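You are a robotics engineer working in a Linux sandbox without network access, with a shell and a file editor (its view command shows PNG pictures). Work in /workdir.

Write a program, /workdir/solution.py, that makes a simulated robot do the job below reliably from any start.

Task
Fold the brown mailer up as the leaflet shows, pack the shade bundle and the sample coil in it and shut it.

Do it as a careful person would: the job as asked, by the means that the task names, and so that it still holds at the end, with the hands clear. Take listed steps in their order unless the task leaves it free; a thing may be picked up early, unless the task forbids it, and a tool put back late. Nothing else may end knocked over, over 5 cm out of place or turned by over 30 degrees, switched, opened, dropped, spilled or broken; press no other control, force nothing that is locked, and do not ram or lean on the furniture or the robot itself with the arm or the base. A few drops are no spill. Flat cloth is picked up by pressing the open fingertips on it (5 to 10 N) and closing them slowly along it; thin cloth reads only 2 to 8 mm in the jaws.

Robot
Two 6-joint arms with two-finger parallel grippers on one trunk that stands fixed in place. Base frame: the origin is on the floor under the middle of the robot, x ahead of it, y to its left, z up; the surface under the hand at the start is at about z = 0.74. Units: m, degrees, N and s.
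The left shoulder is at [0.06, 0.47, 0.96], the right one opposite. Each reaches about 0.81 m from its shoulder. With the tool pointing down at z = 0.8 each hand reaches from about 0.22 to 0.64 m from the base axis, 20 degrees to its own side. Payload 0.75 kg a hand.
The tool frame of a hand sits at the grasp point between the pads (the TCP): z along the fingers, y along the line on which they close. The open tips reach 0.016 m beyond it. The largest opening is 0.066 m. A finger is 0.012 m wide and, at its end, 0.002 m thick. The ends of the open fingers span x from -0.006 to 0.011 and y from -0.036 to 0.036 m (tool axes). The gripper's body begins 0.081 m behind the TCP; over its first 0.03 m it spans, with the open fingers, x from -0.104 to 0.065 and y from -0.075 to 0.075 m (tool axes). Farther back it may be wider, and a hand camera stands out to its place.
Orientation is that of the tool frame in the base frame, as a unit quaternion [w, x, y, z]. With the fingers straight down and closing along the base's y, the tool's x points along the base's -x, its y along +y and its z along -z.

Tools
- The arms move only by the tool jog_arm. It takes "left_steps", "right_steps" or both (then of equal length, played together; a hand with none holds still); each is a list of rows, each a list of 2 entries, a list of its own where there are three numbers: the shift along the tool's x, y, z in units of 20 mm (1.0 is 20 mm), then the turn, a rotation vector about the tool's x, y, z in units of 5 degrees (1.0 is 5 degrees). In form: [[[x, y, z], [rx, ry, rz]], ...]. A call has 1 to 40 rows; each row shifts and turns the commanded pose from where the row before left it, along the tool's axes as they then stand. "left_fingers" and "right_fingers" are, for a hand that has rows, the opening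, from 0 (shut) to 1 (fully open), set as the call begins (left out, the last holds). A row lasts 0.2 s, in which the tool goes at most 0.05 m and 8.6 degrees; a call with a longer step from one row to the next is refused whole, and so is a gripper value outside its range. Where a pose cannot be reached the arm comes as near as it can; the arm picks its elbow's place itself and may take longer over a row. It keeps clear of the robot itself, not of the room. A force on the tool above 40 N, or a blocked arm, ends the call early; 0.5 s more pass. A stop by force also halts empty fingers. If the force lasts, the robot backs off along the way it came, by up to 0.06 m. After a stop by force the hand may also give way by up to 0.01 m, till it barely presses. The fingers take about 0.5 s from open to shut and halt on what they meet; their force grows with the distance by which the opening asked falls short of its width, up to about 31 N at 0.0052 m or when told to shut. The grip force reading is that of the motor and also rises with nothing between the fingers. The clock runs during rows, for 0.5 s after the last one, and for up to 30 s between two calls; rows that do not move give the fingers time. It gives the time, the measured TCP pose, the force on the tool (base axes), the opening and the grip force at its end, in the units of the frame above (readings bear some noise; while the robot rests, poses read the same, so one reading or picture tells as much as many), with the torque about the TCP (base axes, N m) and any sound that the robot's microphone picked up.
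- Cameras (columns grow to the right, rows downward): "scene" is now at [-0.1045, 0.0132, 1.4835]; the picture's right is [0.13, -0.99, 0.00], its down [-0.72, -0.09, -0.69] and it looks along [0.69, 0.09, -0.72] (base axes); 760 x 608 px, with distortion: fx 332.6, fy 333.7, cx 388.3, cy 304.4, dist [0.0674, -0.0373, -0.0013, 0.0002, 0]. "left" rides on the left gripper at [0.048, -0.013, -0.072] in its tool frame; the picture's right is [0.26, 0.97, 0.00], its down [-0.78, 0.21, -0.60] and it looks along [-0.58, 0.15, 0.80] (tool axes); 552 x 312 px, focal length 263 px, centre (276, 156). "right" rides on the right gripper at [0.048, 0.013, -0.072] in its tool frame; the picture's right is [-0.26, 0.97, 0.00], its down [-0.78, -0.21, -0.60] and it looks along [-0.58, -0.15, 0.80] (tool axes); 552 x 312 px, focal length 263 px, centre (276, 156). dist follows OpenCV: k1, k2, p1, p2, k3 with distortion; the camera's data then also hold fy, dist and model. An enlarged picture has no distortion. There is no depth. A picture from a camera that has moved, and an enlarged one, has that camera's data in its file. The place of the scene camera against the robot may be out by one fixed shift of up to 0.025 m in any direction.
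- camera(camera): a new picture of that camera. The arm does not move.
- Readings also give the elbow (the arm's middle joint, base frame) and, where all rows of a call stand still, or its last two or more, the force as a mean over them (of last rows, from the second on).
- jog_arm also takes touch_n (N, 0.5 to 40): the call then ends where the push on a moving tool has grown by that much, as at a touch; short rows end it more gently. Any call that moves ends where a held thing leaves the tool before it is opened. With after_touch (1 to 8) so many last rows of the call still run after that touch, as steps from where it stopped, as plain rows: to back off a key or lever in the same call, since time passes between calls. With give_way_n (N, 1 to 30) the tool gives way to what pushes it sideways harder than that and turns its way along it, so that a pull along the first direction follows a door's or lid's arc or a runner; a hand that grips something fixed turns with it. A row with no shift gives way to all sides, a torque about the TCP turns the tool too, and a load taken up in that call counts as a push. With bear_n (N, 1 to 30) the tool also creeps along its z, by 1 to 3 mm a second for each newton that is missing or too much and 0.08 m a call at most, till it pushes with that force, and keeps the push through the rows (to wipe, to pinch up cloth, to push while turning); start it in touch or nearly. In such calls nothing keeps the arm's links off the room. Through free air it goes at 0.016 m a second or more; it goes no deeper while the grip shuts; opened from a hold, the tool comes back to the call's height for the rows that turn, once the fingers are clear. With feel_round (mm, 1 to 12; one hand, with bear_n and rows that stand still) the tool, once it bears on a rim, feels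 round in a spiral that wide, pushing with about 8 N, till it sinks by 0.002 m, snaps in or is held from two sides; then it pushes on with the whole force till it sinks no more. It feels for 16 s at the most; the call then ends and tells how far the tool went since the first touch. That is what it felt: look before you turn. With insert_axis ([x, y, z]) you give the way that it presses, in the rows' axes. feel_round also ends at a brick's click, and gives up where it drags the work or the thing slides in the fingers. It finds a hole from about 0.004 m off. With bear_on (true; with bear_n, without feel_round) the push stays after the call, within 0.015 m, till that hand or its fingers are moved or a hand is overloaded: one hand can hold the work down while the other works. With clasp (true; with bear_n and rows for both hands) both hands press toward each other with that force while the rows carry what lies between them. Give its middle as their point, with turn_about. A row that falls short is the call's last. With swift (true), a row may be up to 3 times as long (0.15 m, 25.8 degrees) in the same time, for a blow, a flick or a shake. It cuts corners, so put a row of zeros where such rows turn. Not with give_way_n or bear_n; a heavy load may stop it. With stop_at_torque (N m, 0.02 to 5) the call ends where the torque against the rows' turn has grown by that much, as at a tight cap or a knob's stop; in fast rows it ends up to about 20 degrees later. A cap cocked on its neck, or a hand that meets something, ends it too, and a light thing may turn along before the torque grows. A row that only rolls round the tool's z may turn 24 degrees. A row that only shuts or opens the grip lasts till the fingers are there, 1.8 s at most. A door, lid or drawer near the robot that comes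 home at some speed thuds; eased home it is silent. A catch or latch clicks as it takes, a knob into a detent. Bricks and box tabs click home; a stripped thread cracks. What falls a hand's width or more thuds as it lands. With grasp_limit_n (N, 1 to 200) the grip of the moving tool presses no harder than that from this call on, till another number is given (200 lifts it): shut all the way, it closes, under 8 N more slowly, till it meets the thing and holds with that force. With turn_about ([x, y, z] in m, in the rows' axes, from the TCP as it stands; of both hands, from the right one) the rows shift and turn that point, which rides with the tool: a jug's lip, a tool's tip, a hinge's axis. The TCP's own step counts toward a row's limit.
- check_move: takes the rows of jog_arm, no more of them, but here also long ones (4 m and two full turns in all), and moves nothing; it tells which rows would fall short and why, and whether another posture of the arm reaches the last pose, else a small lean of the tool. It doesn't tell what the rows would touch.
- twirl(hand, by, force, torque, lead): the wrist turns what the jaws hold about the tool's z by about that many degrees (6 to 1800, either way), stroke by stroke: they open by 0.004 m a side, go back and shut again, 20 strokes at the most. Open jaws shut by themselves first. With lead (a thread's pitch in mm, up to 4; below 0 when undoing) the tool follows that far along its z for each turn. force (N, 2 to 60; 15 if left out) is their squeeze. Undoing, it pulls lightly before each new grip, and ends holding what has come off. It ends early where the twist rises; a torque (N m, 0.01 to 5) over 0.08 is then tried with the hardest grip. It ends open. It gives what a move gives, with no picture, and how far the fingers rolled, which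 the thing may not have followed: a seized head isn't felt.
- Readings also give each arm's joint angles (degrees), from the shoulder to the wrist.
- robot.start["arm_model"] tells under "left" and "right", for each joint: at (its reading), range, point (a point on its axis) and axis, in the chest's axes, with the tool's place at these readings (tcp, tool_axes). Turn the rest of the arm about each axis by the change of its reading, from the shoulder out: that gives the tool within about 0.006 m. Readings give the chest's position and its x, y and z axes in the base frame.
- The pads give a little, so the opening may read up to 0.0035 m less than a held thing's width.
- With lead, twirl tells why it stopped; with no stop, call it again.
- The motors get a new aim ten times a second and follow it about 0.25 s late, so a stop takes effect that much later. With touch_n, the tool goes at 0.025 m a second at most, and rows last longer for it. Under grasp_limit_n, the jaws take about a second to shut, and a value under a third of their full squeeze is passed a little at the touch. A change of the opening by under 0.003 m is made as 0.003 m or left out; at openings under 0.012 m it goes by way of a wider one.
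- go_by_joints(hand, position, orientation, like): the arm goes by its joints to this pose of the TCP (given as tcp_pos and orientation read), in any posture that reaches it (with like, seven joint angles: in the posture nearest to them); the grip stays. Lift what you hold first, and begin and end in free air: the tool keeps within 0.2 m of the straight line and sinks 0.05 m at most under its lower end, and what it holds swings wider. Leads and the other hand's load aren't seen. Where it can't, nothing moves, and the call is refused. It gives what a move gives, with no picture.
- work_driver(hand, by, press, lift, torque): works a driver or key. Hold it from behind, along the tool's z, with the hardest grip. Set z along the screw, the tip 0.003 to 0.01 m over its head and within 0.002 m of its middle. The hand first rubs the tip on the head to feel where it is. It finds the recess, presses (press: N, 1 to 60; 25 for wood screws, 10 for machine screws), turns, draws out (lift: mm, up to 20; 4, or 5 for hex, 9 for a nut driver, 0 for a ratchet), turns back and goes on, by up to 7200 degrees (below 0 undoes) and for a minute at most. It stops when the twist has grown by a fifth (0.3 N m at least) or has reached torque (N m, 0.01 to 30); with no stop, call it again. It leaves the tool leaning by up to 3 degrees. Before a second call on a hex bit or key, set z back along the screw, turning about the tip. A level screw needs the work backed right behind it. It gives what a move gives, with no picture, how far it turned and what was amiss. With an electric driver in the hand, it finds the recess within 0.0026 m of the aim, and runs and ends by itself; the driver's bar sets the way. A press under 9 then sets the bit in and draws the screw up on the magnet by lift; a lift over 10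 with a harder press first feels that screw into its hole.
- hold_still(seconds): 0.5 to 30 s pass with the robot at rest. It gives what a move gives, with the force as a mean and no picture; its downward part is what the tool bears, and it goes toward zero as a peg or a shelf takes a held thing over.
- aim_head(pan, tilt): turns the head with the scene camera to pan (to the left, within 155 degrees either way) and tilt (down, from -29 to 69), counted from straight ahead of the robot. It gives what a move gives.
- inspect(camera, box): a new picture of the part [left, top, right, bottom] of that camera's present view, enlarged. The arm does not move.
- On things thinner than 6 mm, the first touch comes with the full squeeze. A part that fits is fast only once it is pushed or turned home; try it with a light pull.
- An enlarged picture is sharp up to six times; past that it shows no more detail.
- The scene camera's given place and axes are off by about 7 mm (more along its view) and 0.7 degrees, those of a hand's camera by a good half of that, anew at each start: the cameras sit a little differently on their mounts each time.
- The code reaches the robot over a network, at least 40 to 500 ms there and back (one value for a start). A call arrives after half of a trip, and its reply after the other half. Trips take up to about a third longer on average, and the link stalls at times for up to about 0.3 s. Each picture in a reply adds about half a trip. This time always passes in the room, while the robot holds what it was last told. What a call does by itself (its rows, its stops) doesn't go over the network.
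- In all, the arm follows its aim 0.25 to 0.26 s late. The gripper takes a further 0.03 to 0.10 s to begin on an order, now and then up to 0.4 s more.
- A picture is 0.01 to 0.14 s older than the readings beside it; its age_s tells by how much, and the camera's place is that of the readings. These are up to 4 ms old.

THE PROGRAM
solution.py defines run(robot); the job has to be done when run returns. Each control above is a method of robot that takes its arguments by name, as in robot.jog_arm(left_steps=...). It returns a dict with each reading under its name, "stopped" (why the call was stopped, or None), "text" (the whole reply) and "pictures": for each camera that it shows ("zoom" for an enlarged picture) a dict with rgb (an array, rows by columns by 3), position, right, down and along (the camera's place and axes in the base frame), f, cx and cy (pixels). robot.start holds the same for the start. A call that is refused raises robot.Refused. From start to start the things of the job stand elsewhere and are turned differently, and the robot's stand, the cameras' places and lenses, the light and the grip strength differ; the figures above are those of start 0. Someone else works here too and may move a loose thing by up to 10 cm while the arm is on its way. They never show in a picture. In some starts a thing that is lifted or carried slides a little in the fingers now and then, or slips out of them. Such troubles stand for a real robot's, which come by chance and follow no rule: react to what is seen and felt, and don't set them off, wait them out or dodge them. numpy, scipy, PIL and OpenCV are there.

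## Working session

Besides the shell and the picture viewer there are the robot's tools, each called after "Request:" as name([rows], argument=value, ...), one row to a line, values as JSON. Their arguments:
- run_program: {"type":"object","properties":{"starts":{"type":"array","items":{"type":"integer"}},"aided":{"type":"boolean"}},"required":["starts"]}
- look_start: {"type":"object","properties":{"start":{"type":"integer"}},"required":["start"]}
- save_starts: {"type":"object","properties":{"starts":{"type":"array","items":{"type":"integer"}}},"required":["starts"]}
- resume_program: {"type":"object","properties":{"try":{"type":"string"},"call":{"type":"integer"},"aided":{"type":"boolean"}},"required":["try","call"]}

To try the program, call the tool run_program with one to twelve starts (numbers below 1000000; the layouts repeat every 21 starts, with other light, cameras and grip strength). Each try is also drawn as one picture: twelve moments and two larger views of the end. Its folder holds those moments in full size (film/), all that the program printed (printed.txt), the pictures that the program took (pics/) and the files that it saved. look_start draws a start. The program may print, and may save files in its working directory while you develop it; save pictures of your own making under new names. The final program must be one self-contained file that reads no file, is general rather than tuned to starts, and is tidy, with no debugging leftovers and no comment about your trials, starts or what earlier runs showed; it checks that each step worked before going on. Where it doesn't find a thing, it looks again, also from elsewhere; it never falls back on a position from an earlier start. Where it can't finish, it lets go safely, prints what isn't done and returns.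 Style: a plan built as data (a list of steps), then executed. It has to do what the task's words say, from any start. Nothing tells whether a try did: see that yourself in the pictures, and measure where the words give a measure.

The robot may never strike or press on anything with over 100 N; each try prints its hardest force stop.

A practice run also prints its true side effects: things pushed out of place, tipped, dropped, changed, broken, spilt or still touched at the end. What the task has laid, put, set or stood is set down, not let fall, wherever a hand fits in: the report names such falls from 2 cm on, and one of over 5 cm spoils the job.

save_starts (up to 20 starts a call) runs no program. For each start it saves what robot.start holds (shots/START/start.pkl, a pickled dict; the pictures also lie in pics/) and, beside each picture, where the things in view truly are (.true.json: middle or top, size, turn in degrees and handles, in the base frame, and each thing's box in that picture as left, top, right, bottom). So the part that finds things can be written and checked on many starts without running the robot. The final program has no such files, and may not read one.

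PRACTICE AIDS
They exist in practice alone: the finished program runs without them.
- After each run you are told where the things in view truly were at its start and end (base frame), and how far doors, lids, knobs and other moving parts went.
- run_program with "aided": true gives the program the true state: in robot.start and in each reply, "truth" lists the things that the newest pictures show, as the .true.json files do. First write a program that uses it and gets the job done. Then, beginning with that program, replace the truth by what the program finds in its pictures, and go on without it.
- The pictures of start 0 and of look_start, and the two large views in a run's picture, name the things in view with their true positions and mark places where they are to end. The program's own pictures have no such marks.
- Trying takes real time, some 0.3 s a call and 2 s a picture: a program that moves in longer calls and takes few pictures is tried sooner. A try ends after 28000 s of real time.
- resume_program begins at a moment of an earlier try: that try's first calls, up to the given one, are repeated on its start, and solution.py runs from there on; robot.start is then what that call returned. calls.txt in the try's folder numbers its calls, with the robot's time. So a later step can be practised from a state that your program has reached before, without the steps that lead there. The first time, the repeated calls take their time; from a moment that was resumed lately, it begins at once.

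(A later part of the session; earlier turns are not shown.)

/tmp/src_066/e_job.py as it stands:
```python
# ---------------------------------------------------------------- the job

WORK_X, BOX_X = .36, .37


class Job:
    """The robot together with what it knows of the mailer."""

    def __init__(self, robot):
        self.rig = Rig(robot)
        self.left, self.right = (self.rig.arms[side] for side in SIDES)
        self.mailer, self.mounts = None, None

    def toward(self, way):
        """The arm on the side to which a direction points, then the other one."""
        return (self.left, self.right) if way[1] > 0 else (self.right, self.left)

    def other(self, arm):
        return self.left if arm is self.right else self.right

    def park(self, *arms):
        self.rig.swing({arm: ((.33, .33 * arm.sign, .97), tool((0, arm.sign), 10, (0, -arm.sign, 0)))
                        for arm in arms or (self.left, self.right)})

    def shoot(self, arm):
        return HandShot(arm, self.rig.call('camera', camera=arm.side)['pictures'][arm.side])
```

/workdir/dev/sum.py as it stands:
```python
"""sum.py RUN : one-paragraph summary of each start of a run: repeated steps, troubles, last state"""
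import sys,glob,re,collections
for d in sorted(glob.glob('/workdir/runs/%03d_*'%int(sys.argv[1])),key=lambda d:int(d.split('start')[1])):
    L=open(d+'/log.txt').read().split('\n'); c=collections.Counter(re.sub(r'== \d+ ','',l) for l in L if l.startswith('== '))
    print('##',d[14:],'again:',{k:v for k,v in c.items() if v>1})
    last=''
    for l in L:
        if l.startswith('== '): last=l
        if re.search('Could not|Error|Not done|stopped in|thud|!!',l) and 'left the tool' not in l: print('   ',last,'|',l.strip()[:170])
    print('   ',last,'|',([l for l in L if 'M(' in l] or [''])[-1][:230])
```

```bash
cd /workdir; ls; wc -l src/*.py solution.py; python3 dev/sum.py 88
```

```text
dev
last.sh
log.sh
pics
runs
shots
solution.py
src
start0
    55 src/a_base.py
   231 src/b_arm.py
   114 src/c_model.py
   317 src/d_see.py
    77 src/e_job.py
   583 src/f_steps.py
    91 src/g_plan.py
  1578 solution.py
  3046 total
## 088_start20 again: {'lay the blank crosswise': 3}
    == 362 shut the lid | [387] look 0.87 e(-0.4 1.8 0.2)  M(357,1,-89.5) F=89 B=91 Lid=91 T=88 Lfe=89 Lbe=90 Lo=90 Lt=88 Li=92 Lw=99 Rfe=89 Rbe=90 Ro=90 Rt=95 Ri=84 Rw=99
## 088_start21 again: {'move the bundle out of the way': 2, 'move the coil out of the way': 2, 'lay the blank crosswise': 2}
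    == 371 shut the lid | [396] look 0.86 e(1.6 1.6 0.3)  M(361,-0,-90.5) F=89 B=91 Lid=92 T=88 Lfe=89 Lbe=90 Lo=90 Lt=88 Li=91 Lw=99 Rfe=89 Rbe=90 Ro=90 Rt=94 Ri=85 Rw=99
```

```bash
cd /workdir; cat src/a_base.py src/b_arm.py src/c_model.py
```

```text
"""Folds the brown mailer as its leaflet shows, packs the shade bundle and the sample coil, and shuts it."""
import re
from collections import Counter, namedtuple
from functools import partial

import cv2
import numpy as np
from scipy.optimize import least_squares
from scipy.spatial.transform import Rotation

TABLE = .74
UP = np.array([0, 0, 1.])
SIDES = ('left', 'right')


class Trouble(Exception):
    """A step did not go as planned."""


def unit(v):
    return np.asarray(v, float) / np.linalg.norm(v)


def turn(v):
    return Rotation.from_rotvec(v).as_matrix()


def rotvec(R):
    return Rotation.from_matrix(R).as_rotvec()


def sin(degrees):
    return np.sin(np.radians(degrees))


def cos(degrees):
    return np.cos(np.radians(degrees))


def wrap(degrees, period=360):
    return (degrees + period / 2) % period - period / 2


def tool(lean, tilt, face):
    """Tool axes for a hand that leans by tilt degrees toward the level direction lean, its camera side toward face."""
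    return pointing(-UP * cos(tilt) - unit([*lean[:2], 0]) * sin(tilt), face)


def pointing(way, face):
    """Tool axes for fingers that point along way, the hand's camera side toward face."""
    z = unit(way)
    y = unit(np.cross(z, face))
    return np.column_stack([np.cross(y, z), y, z])


# ---------------------------------------------------------------- arms

TIP = np.array([.003, 0, .0165])
JOINTS = [0, 1, 3, 4, 5, 6]
SAG = np.radians([0, 1.138, 1.081, 4.2, 2.7, 0])
FRICTION = np.radians([.247, .673, .40, .14, .1, .32])
STIFFNESS = np.array([80, 350, 270, 80, 80, 14.])


class Chain:
    """Kinematics of one arm, from the robot's arm model."""

    def __init__(self, start, side):
        model = start['arm_model'][side]
        chest, origin = np.array(start['chest axes']).T, np.array(start['chest position'])
        self.zero, self.limits = np.radians(model['at'])[JOINTS], np.radians(model['range'])[JOINTS]
        self.points = np.array(model['point'])[JOINTS] @ chest.T + origin
        self.axes = np.array([unit(chest @ model['axis'][j]) for j in JOINTS])
        self.tcp = chest @ model['tcp'] + origin
        self.tool = turn(rotvec(chest @ np.array(model['tool_axes']).T))

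    def forward(self, q):
        """TCP, tool axes, and the joints' points and axes."""
        R, t, points, axes = np.eye(3), np.zeros(3), [], []
        for point, axis, step in zip(self.points, self.axes, turn(self.axes * (q - self.zero)[:, None])):
            points.append(R @ point + t)
            axes.append(R @ axis)
            R, t = R @ step, t + R @ (point - step @ point)
        return R @ self.tcp + t, R @ self.tool, np.array(points), np.array(axes)

    def inverse(self, p, R, q):
        """Joint angles near q for a TCP pose, or None."""
        for _ in range(60):
            p1, R1, points, axes = self.forward(q)
            error = np.r_[p - p1, .2 * rotvec(R @ R1.T)]
            if np.linalg.norm(error) < 1e-4:
                return q
            J = np.r_[np.cross(axes, p1 - points).T, .2 * axes.T]
            step = np.linalg.solve(J.T @ J + 2e-5 * np.eye(6), J.T @ error)
            q = np.clip(q + step * min(1, .4 / np.abs(step).max()), *self.limits.T)
        return None

    def posture(self, p, R):
        """Joint angles for a TCP pose with the elbow up and the wrist bent down, or None."""
        for forearm, roll in ((0, 0), (0, 130), (0, -130), (100, 0), (100, -130), (-100, 130), (-100, 0)):
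            q = self.inverse(p, R, np.radians([40, 25, 80, forearm, 60, roll]))
            if q is not None and q[4] > 0:
                return q
        return None

    def weight(self, q):
        p, R, points, axes = self.forward(q)
        torque = np.zeros(6)
        for centre, mass, n in ((points[2], .8, 2), (points[4], .6, 3), (p - R[:, 2] * .1, 1.2, 6)):
            torque[:n] -= mass * np.cross(axes[:n], centre - points[:n])[:, 2]
        return torque


class Arm:
    """Turns wanted fingertip poses and forces into rows, allowing for joint offsets, sag, friction and give."""

    def __init__(self, start, side):
        self.side, self.chain = side, Chain(start, side)
        self.sign = 1 if side == 'left' else -1
        self.bias, self.point, self.opening = np.zeros(6), TIP, 1.
        self.read(start)
        self.rest(self.chain.forward(self.q - SAG * self.chain.weight(self.q))[:2])

    def read(self, reply):
        w, x, y, z = reply[self.side + '_orientation']
        self.reading = np.array(reply[self.side + '_tcp_pos']), Rotation.from_quat([x, y, z, w]).as_matrix()
        self.q = np.radians(reply[self.side + '_joint angles'])[JOINTS]
        self.force, self.gap = np.array(reply[self.side + '_ft_force']), reply[self.side + '_finger_gap']

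    def rest(self, command):
        """Takes up planning from where the arm is, with the given pose as its standing command."""
        self.command, self.planned = command, self.q + self.bias
        self.push, self.give, self.drift = np.zeros(3), np.zeros(6), np.zeros(6)

    def corrected(self, reading, q, bias):
        """True TCP pose for a read one, given the joints' offsets."""
        p0, R0 = self.chain.forward(q)[:2]
        p1, R1 = self.chain.forward(q + bias)[:2]
        return reading[0] + p1 - p0, R1 @ R0.T @ reading[1]

    @property
    def tip(self):
        p, R = self.corrected(self.reading, self.q, self.bias)
        return p + R @ self.point

    @property
    def aim(self):
        p, R = self.chain.forward(self.planned)[:2]
        return p + R @ self.point, R

    def finger(self, R, toward, gap):
        """Makes the fingertip that lies toward a direction the working point."""
        self.point = TIP + [0, np.sign(R[:, 1] @ toward) * gap / 2, 0]

    def row(self, q, push):
        """The pose to command for the arm to stand at q and exert push."""
        p, R, points, axes = self.chain.forward(q)
        give = np.cross(axes, p + R @ self.point - points) @ push / STIFFNESS
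        self.drift = np.clip(self.drift + (q + give - self.planned - self.give) / np.radians(.1), -1, 1)
        self.planned, self.push, self.give = q, push, give
        weight = self.chain.weight(q)
        friction = FRICTION * [1, max(.4, abs(weight[1] - give[1] * STIFFNESS[1] / 12)), 1, 1, 1, 1]
        return self.chain.forward(q - self.bias - SAG * weight + friction * self.drift + give)[:2]

    def steps(self, poses):
        """Rows of jog_arm that lead the command through poses."""
        rows = []
        for p, R in poses:
            (p0, R0), self.command = self.command, (p, R)
            rows.append([(R0.T @ (p - p0) / .02).tolist(), (np.degrees(rotvec(R0.T @ R)) / 5).tolist()])
        return rows

    def length(self, p, R, push, step):
        """Rows that a straight move takes."""
        p0, R0 = self.aim
        return max(np.linalg.norm(p - p0) / step, np.linalg.norm(rotvec(R0.T @ R)) / np.radians(5),
                   np.linalg.norm(push - self.push) / 4)

    def line(self, p, R, push, count):
        (p0, R0), push0, rows = self.aim, self.push, []
        for k in np.arange(1, count + 1) / count:
            Rk = R0 @ turn(rotvec(R0.T @ R) * k)
            q = self.chain.inverse(p0 + (p - p0) * k - Rk @ self.point, Rk, self.planned)
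            if q is None or np.abs(q - self.planned).max() > .4:
                raise Trouble(f'the {self.side} arm cannot follow its path')
            rows.append(self.row(q, push0 + (push - push0) * k))
        return rows

    def swing(self, p, R):
        """Rows that bring the hand to a pose by its joints, never lower than the ends of the move."""
        goal, start = self.chain.posture(p - R @ self.point, R), self.planned
        if goal is None:
            raise Trouble(f'the {self.side} arm cannot reach its place')
        floor, poses = min(p[2], self.aim[0][2]), []
        for k in np.linspace(0, 1, 81)[1:]:
            q = start + (goal - start) * k
            pk, Rk = self.chain.forward(q)[:2]
            lifted = self.chain.inverse(pk + UP * max(0, floor - (pk + Rk @ self.point)[2]), Rk, q)
            poses.append(q if lifted is None else lifted)
        rows = []
        for q, after in zip(poses, poses[1:] + [None]):
            (p0, R0), (p1, R1) = self.chain.forward(self.planned)[:2], self.chain.forward(q if after is None else after)[:2]
            if after is None or np.linalg.norm(p1 - p0) > .03 or np.linalg.norm(rotvec(R0.T @ R1)) > np.radians(7):
                rows.append(self.row(q, np.zeros(3)))
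        return rows


class Rig:
    """Both arms. A waypoint is (fingertip place, tool axes) or (fingertip place, tool axes, force to exert)."""

    def __init__(self, robot):
        self.robot, self.heard, self.carrier = robot, '', None
        self.arms = {side: Arm(robot.start, side) for side in SIDES}

    def call(self, name, **arguments):
        try:
            reply = getattr(self.robot, name)(**arguments)
        except self.robot.Refused as refusal:
            raise Trouble(f'{name} was refused: {refusal}')
        if 'left_tcp_pos' in reply:
            for arm in self.arms.values():
                arm.read(reply)
        self.heard += reply['text']
        return reply

    def play(self, poses, grip, pause=0, **options):
        """Commands the poses row by row. A brushed flap that leaves the fingers ends a call, but not the move."""
        count, done, moving = max(len(own) for own in poses.values()) + pause, 0, list(poses)
        poses = {arm: (poses.get(arm) or [arm.command]) for arm in self.arms.values()}
        while done < count:
            arguments = {}
            for arm in moving:
                arguments[arm.side + '_steps'] = arm.steps((poses[arm] + poses[arm][-1:] * count)[done:min(done + 40, count)])
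                if arm in grip:
                    arm.opening = arguments[arm.side + '_fingers'] = float(grip[arm])
            stopped = self.call('jog_arm', **arguments, **options)['stopped']
            if not stopped:
                done += 40
            elif 'left the tool' in stopped and not self.carrier:
                row = re.search(r'row (\d+)', stopped)
                done = min(done + int(row.group(1)), count - 1) if row else count - 1
                for arm, own in poses.items():
                    arm.command = own[min(max(done - 1, 0), len(own) - 1)]
                    self.anchor(arm)
            else:
                for arm in poses:
                    arm.rest(arm.reading)
                raise Trouble(f'a move was stopped: {stopped}')

    def plan(self, make, grip, pause=0):
        """Plays the rows that make() gives; if they cannot be made, the arms' plans stay as they were."""
        before = [(arm, dict(vars(arm))) for arm in self.arms.values()]
        try:
            rows = make()
        except Trouble:
            for arm, state in before:
                vars(arm).update(state)
            raise
        self.play(rows, grip or {}, pause)

    def move(self, ways, step=.02, grip=None, pause=0):
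        """Leads one arm or both, in time with each other, along straight lines through their waypoints."""
        def make():
            rows = {arm: [] for arm in ways}
            for points in zip(*ways.values()):
                points = [(np.asarray(w[0], float), w[1], np.asarray(w[2] if len(w) > 2 else (0, 0, 0), float)) for w in points]
                count = int(max(arm.length(*w, step) for arm, w in zip(ways, points))) + 1
                for arm, w in zip(ways, points):
                    rows[arm] += arm.line(*w, count)
            return rows
        self.plan(make, grip, pause)

    def swing(self, poses, grip=None):
        self.plan(lambda: {arm: arm.swing(np.asarray(p, float), R) for arm, (p, R) in poses.items()}, grip)

    def anchor(self, arm):
        """Sends the planned command as an absolute pose, so that later rows start from a known one."""
        p, R = arm.command
        x, y, z, w = Rotation.from_matrix(R).as_quat().tolist()
        self.call('go_by_joints', hand=arm.side, position=p.tolist(), orientation=[w, x, y, z],
                  like=np.degrees(np.insert(arm.q, 2, 0)).tolist())

    def grip(self, openings, limit=200):
        self.play({arm: [] for arm in openings}, openings, 4 if limit == 200 else 8, grasp_limit_n=limit)


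# ---------------------------------------------------------------- the mailer

CARD = .0028
PLACE = ['x', 'y', 'yaw']

# Size, height at which the colour's outline lies, and the floor that a good gets in the mailer: the coil goes on the bundle.
Good = namedtuple('Good', 'width length level floor')
GOODS = {'bundle': Good(.041, .11, .017, CARD), 'coil': Good(.054, .054, .01, CARD + .017)}


def mirrored(half):
    return half + [(-x, y) for x, y in half[::-1]]


def panel_table():
    """Panels of the flat blank in mm: name -> (parent, point on the crease, outward direction, outline)."""
    ear = [(90, 55), (133.3, 55.2), (137, 58.8), (137, 91.6), (112.5, 106.6), (90, 107.9)]
    wing = [(82.2, 113.6), (88, 114), (97, 116.7), (105.7, 122.3), (115.3, 131.5), (123.4, 141.9), (131.8, 154.6), (131.8, 185.3), (82.2, 202.9)]
    panels = {
        'base': (None, None, None, mirrored([(93.3, -51.5), (93.3, 51.5)])),
        'front': ('base', (0, -51.5), (0, -1), mirrored([(4, -99), (9, -103), (10.5, -109.5), (90, -109.5), (90, -51.5)])),
        'back': ('base', (0, 51.5), (0, 1), mirrored([(90, 51.5), (90, 110.3)])),
        'lid': ('back', (0, 110.3), (0, 1), mirrored([(82.2, 110.3), (82.2, 210)])),
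        'tuck': ('lid', (0, 210), (0, 1), mirrored([(77.5, 210), (77.5, 242), (74, 252), (68.6, 257.6), (62.4, 260.5), (56, 261.7)]))}
    for s, side in ((-1, 'left'), (1, 'right')):
        for name, parent, x, outline in (
                ('front ear', 'front', 90, [(x, -y) for x, y in ear]),
                ('back ear', 'back', 90, ear),
                ('wing', 'lid', 82.2, wing),
                ('outer', 'base', 93.3, [(93.3, -52.2), (152.3, -52.2), (152.3, 52.2), (93.3, 52.2)]),
                ('top', side + ' outer', 152.3, [(152.3, -48.5), (159.1, -48.5), (159.1, 48.5), (152.3, 48.5)]),
                ('inner', side + ' top', 159.1, [(159.1, -48.5), (215.6, -45.7), (215.6, 45.7), (159.1, 48.5)])):
            panels[side + ' ' + name] = (parent, (s * x, 0), (s, 0), [(s * x, y) for x, y in outline])
    return panels


PANELS = panel_table()
FLAPS = [name for name in PANELS if name != 'base']
HINGES = np.array([(*PANELS[name][1], 0) for name in FLAPS]) / 1e3
HINGE_AXES = np.cross([(*PANELS[name][2], 0) for name in FLAPS], UP)


class Mailer:
    """Place (x, y, yaw in degrees) and crease angles of the mailer."""

    def __init__(self, x, y, yaw, angles=()):
        self.state = {'x': x, 'y': y, 'yaw': yaw, **dict.fromkeys(FLAPS, 0.), **dict(angles)}

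    def changed(self, changes):
        return Mailer(0, 0, 0, {**self.state, **changes})

    def plus(self, names, steps):
        return self.changed({name: self[name] + step for name, step in zip(names, steps)})

    def __getitem__(self, name):
        return self.state[name]

    @property
    def axes(self):
        return turn(UP * np.radians(self.state['yaw']))

    def at(self, x, y, z=0):
        """Base-frame point for mailer coordinates in mm, z counted from the table."""
        return np.array([self.state['x'], self.state['y'], TABLE]) + self.axes @ np.array([x, y, z]) / 1e3

    def local(self, point):
        return (point - self.at(0, 0)) @ self.axes * 1e3

    def way(self, x, y, z=0):
        """Base-frame vector for one in the mailer's axes."""
        return self.axes @ np.array([x, y, z], float)

    def frames(self):
        """Rotation and shift that carry each panel's flat coordinates (m, from the card's middle) to the base frame."""
        out = {'base': (self.axes, self.at(0, 0) + UP * CARD / 2)}
        for name, point, fold in zip(FLAPS, HINGES, turn(HINGE_AXES * np.radians([[self[name]] for name in FLAPS]))):
            R, t = out[PANELS[name][0]]
            out[name] = (R @ fold, t + R @ (point - fold @ point))
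        return out

    def on(self, panel, x, y, z=0):
        """Base-frame point for flat coordinates in mm that ride with a panel; z counts from its middle, inward."""
        R, t = self.frames()[panel]
        return t + R @ np.array([x, y, z]) / 1e3

    def along(self, panel, x, y, z=0):
        """Base-frame vector for one in a panel's own axes."""
        return self.frames()[panel][0] @ np.array([x, y, z], float)


def lies_at(mailer, goal, metres, degrees):
    return np.linalg.norm(mailer.at(0, 25) - goal.at(0, 25)) < metres and abs(wrap(mailer['yaw'] - goal['yaw'])) < degrees


class Crease:
    """A crease on the table: a point of it, and the level direction in which its panel lies when flat."""

    def __init__(self, point, out):
        self.point, self.out = point, out

    def turned(self, angle):
        return turn(np.cross(self.out, UP) * np.radians(angle))

    def way(self, angle, along, across):
        """Vector with parts along the panel and across it, inward, when the panel stands at angle."""
        return self.turned(angle) @ (self.out * along + UP * across)

    def at(self, angle, along, across=0):
        return self.point + self.way(angle, along, across) / 1e3

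    def angle(self, point):
        return np.degrees(np.arctan2((point - self.point) @ UP, (point - self.point) @ self.out))
```

```bash
cd /workdir; cat src/d_see.py src/e_job.py
```

```text
# ---------------------------------------------------------------- seeing

AXES = ('right', 'down', 'along')
CARD_TINT = np.float32([1.66, 1.37, 1])


def project(camera, points):
    d = points - camera['position']
    z = np.maximum(d @ camera['along'], .01)
    x, y = d @ camera['right'] / z, d @ camera['down'] / z
    if 'dist' in camera:
        k1, k2, p1, p2, k3 = camera['dist']
        r = np.minimum(x * x + y * y, 2.5)
        s = 1 + r * (k1 + r * (k2 + r * k3))
        x, y = x * s + 2 * p1 * x * y + p2 * (r + 2 * x * x), y * s + p1 * (r + 2 * y * y) + 2 * p2 * x * y
    return np.stack([camera['cx'] + camera['f'] * x, camera['cy'] + camera.get('fy', camera['f']) * y], -1)


def moved(camera, position, R):
    """The camera at another place, turned by R."""
    return {**camera, 'position': position, **{k: R @ camera[k] for k in AXES}}


def adjusted(camera, change):
    return moved(camera, camera['position'] + change[:3], turn(change[3:]))


def sample(image, uv):
    uv = uv.astype(np.float32)
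    return cv2.remap(image, uv[..., 0], uv[..., 1], cv2.INTER_LINEAR)


def find_edges(inside, clear, points, normals, reach):
    """Strength and place of the steepest fall of the image inside along each normal, within reach pixels."""
    k = np.arange(-reach - 3, reach + 4)
    uv = points[:, None] + normals[:, None] * k[None, :, None]
    v, ok = sample(inside, uv), sample(clear, uv) > .99
    fall = (v[:, :-6] + v[:, 1:-5] + v[:, 2:-4] - v[:, 4:-2] - v[:, 5:-1] - v[:, 6:]) / 3 * (ok[:, :-6] & ok[:, 6:])
    rows, best = np.arange(len(points)), np.argmax(fall * (1 - .4 * np.abs(k[3:-3]) / reach), 1)
    middle = np.clip(best, 1, 2 * reach - 1)
    a, b, c = (fall[rows, middle + j] for j in (-1, 0, 1))
    offset = middle - reach + np.clip((c - a) / (2 * (2 * b - a - c) + 1e-6), -1, 1)
    return fall[rows, best], points + normals * offset[:, None]


class Picture:
    """A picture with its camera, how brown it is (lit card 1, grey 0), and where neither robot nor goods hide the card."""

    def __init__(self, camera):
        rgb = cv2.GaussianBlur(camera['rgb'].astype(np.float32), (0, 0), .8) + 3
        rgb /= np.percentile(rgb.max(2), 75)
        self.camera, self.light = camera, rgb.max(2)
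        lit = rgb[self.light > .7]
        grey = np.median(lit[np.argsort(lit[:, 0] / lit[:, 2])[:len(lit) // 5]], 0)
        if grey[0] > 1.25 * grey[2]:
            grey = np.median(lit, 0) / CARD_TINT
        self.red, self.green, self.blue = np.moveaxis(rgb / grey * grey.mean(), 2, 0)
        self.card = (self.red > 1.38 * self.blue) & (self.red > 1.1 * self.green)
        brown = self.red - self.blue
        self.brown = brown / np.float32(np.percentile(brown[self.card], 80) if self.card.any() else 1)
        dark = (self.light < .58) & (self.red < 1.42 * self.blue) | (self.light < .2)
        dark = cv2.morphologyEx(dark.astype(np.uint8), cv2.MORPH_OPEN, np.ones((7, 7)))
        self.clear = 1 - cv2.dilate(dark | (self.brown < -.25), np.ones((5, 5))).astype(np.float32)


class View(Picture):
    """A scene picture, with a small copy for comparing the mailer's shape with it. The robot's stand hides its lower part."""

    def __init__(self, camera):
        super().__init__(camera)
        stand = project(camera, np.array([(.175, 1, .84), (.175, -1, .84), (0, -1, .84), (0, 1, .84)]))
        cv2.fillPoly(self.clear, [stand.astype(np.int32)], 0)
        self.small = {**camera, **{k: camera[k] / 3 for k in ('f', 'cx', 'cy')}, 'rgb': camera['rgb'][::3, ::3]}
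        self.target = cv2.dilate(self.card * (1 + np.minimum(self.brown, 1)), np.ones((3, 3)))[::3, ::3].copy()
        self.weight = self.clear[::3, ::3].copy()

    def misfit(self, mailer):
        """Area in small pixels in which the picture differs from what the mailer would look like."""
        return float(np.vdot(np.minimum((paint(mailer, self.small) - self.target) ** 2, 1), self.weight))


def rim_points(spacing):
    """For each panel its corners, points along its rim, and steps of 1 mm outward from those."""
    rims = {}
    for name, (_, _, _, outline) in PANELS.items():
        corners = np.array(outline, float)
        sign = np.sign(np.sum(corners[:, 0] * np.roll(corners[:, 1], -1) - corners[:, 1] * np.roll(corners[:, 0], -1)))
        points, outward = [], []
        for a, b in zip(corners, np.roll(corners, -1, 0)):
            n = int(round(np.linalg.norm(b - a) / spacing))
            points += [a + (b - a) * (k + .5) / n for k in range(n)]
            outward += [sign * unit([b[1] - a[1], a[0] - b[0]])] * n
        rims[name] = [np.pad(np.array(v), ((0, 0), (0, 1))) / 1e3 for v in (corners, points, outward)]
    return rims


RIMS = rim_points(5)
OWNERS = np.concatenate([[k + 1] * len(rim[1]) for k, rim in enumerate(RIMS.values())])


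def rims(mailer, eye):
    """All rim points, and points 1 mm outside those, on the faces that look toward eye."""
    points, beyond = [], []
    for (corners, own, outward), (R, t) in zip(RIMS.values(), mailer.frames().values()):
        t = t + R[:, 2] * CARD / 2 * np.sign((eye - t - R @ corners[0]) @ R[:, 2])
        points.append(own @ R.T + t)
        beyond.append((own + outward) @ R.T + t)
    return np.vstack(points), np.vstack(beyond)


def paint(mailer, camera, numbered=False):
    """The panels drawn from far to near, each with its number, or with a shade between 1 and 2 for its slope."""
    image, frames = np.zeros(camera['rgb'].shape[:2], np.float32), list(mailer.frames().values())
    corners = [rim[0] @ R.T + t for rim, (R, t) in zip(RIMS.values(), frames)]
    for k in np.argsort([-(c.max(0) + c.min(0)) @ camera['along'] for c in corners]):
        normal = frames[k][0][:, 2] * np.sign((camera['position'] - corners[k][0]) @ frames[k][0][:, 2])
        outline = np.clip(project(camera, corners[k] + normal * CARD / 2), -3e3, 3e3)
        value = k + 1. if numbered else np.interp(normal[2], (-.4, .55), (1.38, 2))
        cv2.fillPoly(image, [np.round(outline * 8).astype(np.int32)], value, shift=3)
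    return image


class Edges:
    """The edges of a picture that lie within reach pixels of where rims of the mailer should show."""

    def __init__(self, mailer, picture, camera, reach):
        points, beyond = rims(mailer, camera['position'])
        uv = project(camera, points)
        normals = project(camera, beyond) - uv
        normals /= np.linalg.norm(normals, axis=1)[:, None] + 1e-9
        probes = np.round(uv[:, None] + normals[:, None] * np.array([[-2.5], [2.5]]))
        inner, outer = sample(paint(mailer, camera), probes).T
        shown = (sample(paint(mailer, camera, True), probes)[:, 0] == OWNERS) & ((points - camera['position']) @ camera['along'] > .03)
        strength, found = find_edges(picture.brown, picture.clear, uv, normals * np.sign(inner - outer + 1e-6)[:, None], reach)
        self.good = shown & (np.abs(inner - outer) > .2) & (strength > .12)
        self.found, self.normals = found[self.good], normals[self.good]

    def misses(self, points, camera):
        """Pixels by which the rim points miss their edges."""
        return ((project(camera, points[self.good]) - self.found) * self.normals).sum(1)


def align(state, pictures, spread, reaches, prior):
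    """Fits the mailer's rims to the pictures' edges. state(x) gives the mailer and the pictures' cameras for
    unknowns x, which lie within about spread of zero. Returns x and the share of edges that are met."""
    def misses(z):
        mailer, cameras = state(z * spread)
        points = rims(mailer, cameras[0]['position'])[0]
        return np.concatenate([own.misses(points, camera) for own, camera in zip(edges, cameras)])
    z, unknowns = np.zeros(len(spread)), np.eye(len(spread))
    for reach in reaches:
        mailer, cameras = state(z * spread)
        edges, hold = [Edges(mailer, picture, camera, reach) for picture, camera in zip(pictures, cameras)], max(prior * reach, 3) ** 2
        r = misses(z)
        J = np.column_stack([(misses(z + step) - r) / 1e-3 for step in unknowns * 1e-3])
        for _ in range(6):
            weighted = J.T / (1 + (4 * r / reach) ** 2)
            step = -np.linalg.solve(weighted @ J + hold * unknowns, weighted @ r + hold * z)
            z, r = z + step, r + J @ step
    mailer, cameras = state(z * spread)
    edges = [Edges(mailer, picture, camera, 6) for picture, camera in zip(pictures, cameras)]
    r = misses(z)
    return z * spread, np.sum(np.abs(r) < 2) / (len(r) + 20)


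def finger_rim():
    """Points on the outline of the open fingertips in tool axes, steps along it, and its sense."""
    a, b, k = np.array([8.2, 33.2, 16.6]), np.array([-1.9, 33, 16.4]), np.linspace(.15, .85, 6)[:, None]
    ways = np.array([[-.19, -.47, 1], b - a, [-.36, .1, -1]])
    points = np.vstack([a - (1 - k) * 12 * ways[0], a + k * ways[1], b + k * 12 * ways[2]]) / 1e3
    steps = np.repeat([unit(w) / 1e3 for w in ways], 6, 0)
    return np.vstack([points * [1, -1, 1], points]), np.vstack([steps * [1, -1, 1], steps]), np.repeat([1, -1], 18)[:, None]


def finger_shift(picture, reading):
    """By how much the open fingertips seem shifted in a hand camera's picture, in tool axes."""
    points, steps, sense = finger_rim()
    dark, shift = np.clip((.75 - picture.light) / .4, 0, 1), np.zeros(3)

    def seen(change):
        return project(picture.camera, (points + change) @ reading[1].T + reading[0])
    for reach in (30, 20, 12, 8, 5, 3, 3):
        normals = (seen(shift + steps) - seen(shift))[:, ::-1] * [1, -1] * sense
        normals /= np.linalg.norm(normals, axis=1)[:, None]
        strength, found = find_edges(dark, np.ones_like(dark), seen(shift), normals, reach)
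        shift = least_squares(lambda s: np.r_[((seen(s) - found) * normals).sum(1)[strength > .3], s / .01],
                              shift, loss='cauchy', f_scale=reach / 3, x_scale=.001).x
    return shift


class HandShot:
    """A hand camera's picture with the arm's readings at that time."""

    def __init__(self, arm, camera):
        self.arm, self.picture, self.reading, self.q = arm, Picture(camera), arm.reading, arm.q

    def camera(self, bias, shift, tilt):
        """The camera's true place, given the joints' offsets and the shift and tilt of its mount."""
        (p0, R0), (p, R) = self.reading, self.arm.corrected(self.reading, self.q, bias)
        camera, change = self.picture.camera, R @ turn(tilt) @ R0.T
        return moved(camera, p + R @ TIP + change @ (camera['position'] - p0 - R0 @ (TIP + shift)), change)


def fit_hands(shots, blank):
    """Finds the flat blank's place and each arm's joint offsets and camera mount from the hands' pictures of it."""
    shift = {side: np.median([finger_shift(s.picture, s.reading) for s in shots if s.arm.side == side], 0) for side in SIDES}

    def mounts(x):
        return {side: (own[:6], shift[side], own[6:]) for side, own in zip(SIDES, x[3:].reshape(2, 9))}

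    def state(x):
        return blank.plus(PLACE, x), [s.camera(*mounts(x)[s.arm.side]) for s in shots]
    spread = np.r_[.02, .02, 3, np.tile(np.radians([1, 1, 1.5, 2, 2, 3.5, .4, .4, .4]), 2)]
    x, met = align(state, [s.picture for s in shots], spread, (60, 60, 45, 30, 20, 12, 8, 5, 4), 1)
    return blank.plus(PLACE, x), mounts(x), met


def fit_scene_camera(blank, view):
    """Finds by how much the scene camera is shifted and turned from its picture of the blank, whose place is known."""
    spread = np.r_[[.02] * 3, np.radians([.8] * 3)]
    return align(lambda x: (blank, [adjusted(view.camera, x)]), [view], spread, (60, 60, 45, 30, 20, 12, 8, 5, 4, 3), .3)


NUDGES = np.array([(.002, 0, 0, 0, 0), (0, .002, 0, 0, 0), (0, 0, 1, 0, 0), (0, 0, 0, 0, 1.5), (0, 0, 0, 2, -3)])
SIDE_WALLS = [(0, 0, 0), (15, 0, 0), (30, 5, 5), (20, 20, 20), (45, 15, 15), (35, 30, 45), (51, 43, 66), (65, 20, 30), (70, 45, 45),
              (70, 55, 85), (88, 50, 50), (88, 55, 95), (90, 79, 101), (90, 88, 91)]


def alternatives(mailer):
    """The mailer with one flap, or one chain of flaps, at other angles."""
    changes = [{'back': back, 'lid': lid} for back in range(0, 91, 10) for lid in (-40, -30, -20, -10, 0) if back + 2 * lid >= 0]
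    if mailer['back'] > 70:
        changes += [{'lid': lid, 'tuck': tuck} for lid in range(-40, 91, 13) for tuck in (0, 60, 90)]
    loose = {'front': (0, 100), 'back': (0, 100), 'lid': (-60, 90), 'tuck': (-20, 110)}
    for side in SIDES:
        changes += [dict(zip((side + ' outer', side + ' top', side + ' inner'), angles)) for angles in SIDE_WALLS]
        loose[side + ' wing'] = (-30, 110)
        if mailer[side + ' outer'] < 30:
            loose.update({f'{side} {wall} ear': (-50, 100) for wall in ('front', 'back') if mailer[wall] > 50})
    changes += [{name: angle} for name, (low, high) in loose.items() for angle in range(low, high + 1, 10)]
    return [mailer.changed(change) for change in changes]


def settle(mailer, cost, nudges=NUDGES):
    """Changes the mailer's place, back wall and lid in ever smaller steps while that lowers the cost."""
    lowest = cost(mailer)
    for size in (8, 4, 2, 1):
        for _ in range(8):
            trials = [mailer.plus(PLACE + ['back', 'lid'], step * size) for step in np.r_[nudges, -nudges]]
            costs = [cost(trial) for trial in trials]
            if min(costs) >= lowest:
                break
            mailer, lowest = trials[np.argmin(costs)], min(costs)
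    return mailer


def anywhere(mailer, cost):
    """The best place for the mailer within a hand's breadth or two, at any turn."""
    shifts = [(x, y) for x in np.arange(-.12, .13, .04) for y in np.arange(-.16, .17, .04)]
    places = [min((mailer.plus(PLACE, (*shift, yaw)) for shift in shifts), key=cost) for yaw in range(0, 360, 20)]
    return min((settle(place, cost, NUDGES[:3]) for place in sorted(places, key=cost)[:5]), key=cost)


def improve(mailer, cost):
    """Takes the best change of place or of angles, again and again."""
    for _ in range(10):
        best = min([settle(mailer, cost)] + alternatives(mailer), key=cost)
        if best is mailer:
            break
        mailer = best
    return mailer


def search(expected, before, view):
    """The state that explains the view best. It is sought far and wide unless the expected one does."""
    def cost(m):
        return view.misfit(m) + sum(min(abs(m[name] - expected[name]) * 5, 60) for name in FLAPS)
    found = improve(expected, cost)
    if lies_at(found, expected, .02, 8) and all(abs(found[name] - expected[name]) < 15 for name in FLAPS):
        return found
    starts = [before, anywhere(before, cost), anywhere(expected, cost)]
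    return min([found] + [improve(start, cost) for start in starts], key=cost)


def refine(mailer, view):
    """The state fitted to the view's edges, and the share of them that it meets."""
    spread = np.r_[.005, .005, 2, [np.clip(abs(mailer[name]) / 6, 1.5, 6) for name in FLAPS]]
    x, met = align(lambda x: (mailer.plus(PLACE + FLAPS, x), [view.camera]), [view], spread, (10, 7, 5, 3), 0)
    return mailer.plus(PLACE + FLAPS, x), met


def on_level(camera, pixels, height):
    """Where the rays through pixels of an undistorted picture meet a level plane."""
    rays = np.c_[(pixels - [camera['cx'], camera['cy']]) / camera['f'], np.ones(len(pixels))] @ [camera[k] for k in AXES]
    return camera['position'][:2] + rays[:, :2] * ((height - camera['position'][2]) / np.minimum(rays[:, 2], -.05))[:, None]


Sighting = namedtuple('Sighting', 'spot yaw whole')


def locate(picture, name, floor=TABLE):
    """Where the purple bundle or the teal coil lies on a floor, and whether all of it shows; None if it is not seen."""
    red, green, blue = picture.red + .03, picture.green + .03, picture.blue + .03
    mask = (blue > 1.35 * green) & (red > 1.13 * green) if name == 'bundle' else (green > 1.5 * red) & (green > .86 * blue)
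    mask = cv2.morphologyEx(mask.astype(np.uint8), cv2.MORPH_OPEN, np.ones((3, 3)))
    good = GOODS[name]
    points = on_level(picture.camera, np.argwhere(mask)[:, ::-1], floor + good.level)
    points = points[(np.abs(points - [.45, 0]) < [.32, .65]).all(1)]
    if len(points) < 120:
        return None
    middle = points[np.argmin(np.linalg.norm(points - np.median(points, 0), axis=1))]
    points = points[np.linalg.norm(points - middle, axis=1) < 1.15 * good.length]
    (x, y), sides, angle = cv2.minAreaRect((points * 1e3).astype(np.float32))
    whole = (np.sort(sides) / 1e3 > np.multiply(.88, (good.width, good.length))).all()
    return Sighting(np.array([x / 1e3, y / 1e3, floor]), angle + 90 * (sides[1] > sides[0]), whole)


# ---------------------------------------------------------------- the job

WORK_X, FACING = .36, Mailer(.365, 0, -90)
SURE = .62


class Job:
    """The robot together with what it knows of the mailer and the goods."""

    def __init__(self, robot):
        self.rig = Rig(robot)
        self.left, self.right = (self.rig.arms[side] for side in SIDES)
        self.mailer = self.seen = self.holder = None
        self.scene, self.scene_error, self.mounts = None, np.zeros(6), None
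        self.done, self.packed = set(), set()

    def toward(self, way):
        """The arm on the side to which a direction points, then the other one."""
        return (self.left, self.right) if way[1] > 0 else (self.right, self.left)

    def other(self, arm):
        return self.left if arm is self.right else self.right

    def expect(self, angles):
        self.mailer = self.mailer.changed(angles)

    def park(self, *arms, aside=.33):
        poses = {arm: ((.33, aside * arm.sign, .97), tool((0, arm.sign), 10, (0, -arm.sign, 0)))
                 for arm in arms or (self.left, self.right) if arm is not self.holder}
        for arm in poses:
            arm.point = TIP
        poses = {arm: pose for arm, pose in poses.items() if np.linalg.norm(arm.aim[0] - pose[0]) > .01}
        if poses:
            self.rig.swing(poses)

    def shoot(self, arm):
        return HandShot(arm, self.rig.call('camera', camera=arm.side)['pictures'][arm.side])

    def hand_picture(self, arm):
        shot = self.shoot(arm)
        shot.picture.camera = shot.camera(*self.mounts[arm.side])
        return shot.picture

    def zoom(self, middle, width):
        """An enlarged scene picture of a region that is width metres wide around a point."""
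        size = np.array(self.scene['rgb'].shape[1::-1])
        half = np.minimum(self.scene['f'] * width / 2 / np.linalg.norm(middle - self.scene['position']) * np.array([1, .8]), size / 2)
        centre = np.clip(project(adjusted(self.scene, self.scene_error), np.array(middle)), half, size - half)
        reply = self.rig.call('inspect', camera='scene', box=[int(k) for k in (*(centre - half), *(centre + half))])
        return View(adjusted(reply['pictures']['zoom'], self.scene_error))

    def look(self):
        """Measures the mailer's place and angles, and notes which goods lie in it."""
        aim = self.mailer
        for width in (.58, .85, .58):
            view = self.zoom(aim.at(0, 40, 30), width)
            found, met = refine(search(self.mailer, self.seen, view), view)
            if met > SURE and np.linalg.norm(found.at(0, 40) - aim.at(0, 40)) < .06:
                self.mailer = self.seen = found
                sightings = {name: locate(view, name, TABLE + good.floor) for name, good in GOODS.items()}
                self.packed = {name for name, seen in sightings.items() if seen and (np.abs(found.local(seen.spot)) < 60).all()}
                return
            aim = found if met > SURE else aim
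            self.park(aside=.48)
        raise Trouble('the mailer is not recognised')

    def find(self, name):
        """Seeks a good with the head's camera and the hands' cameras, from two stances of the arms."""
        for aside in (.48, .2):
            self.park(aside=aside)
            for take in (partial(self.zoom, (.42, 0, TABLE), 1.25), *(partial(self.hand_picture, arm) for arm in (self.left, self.right))):
                seen = locate(take(), name)
                if seen:
                    return seen
        raise Trouble(f'the {name} is nowhere to be seen')
```

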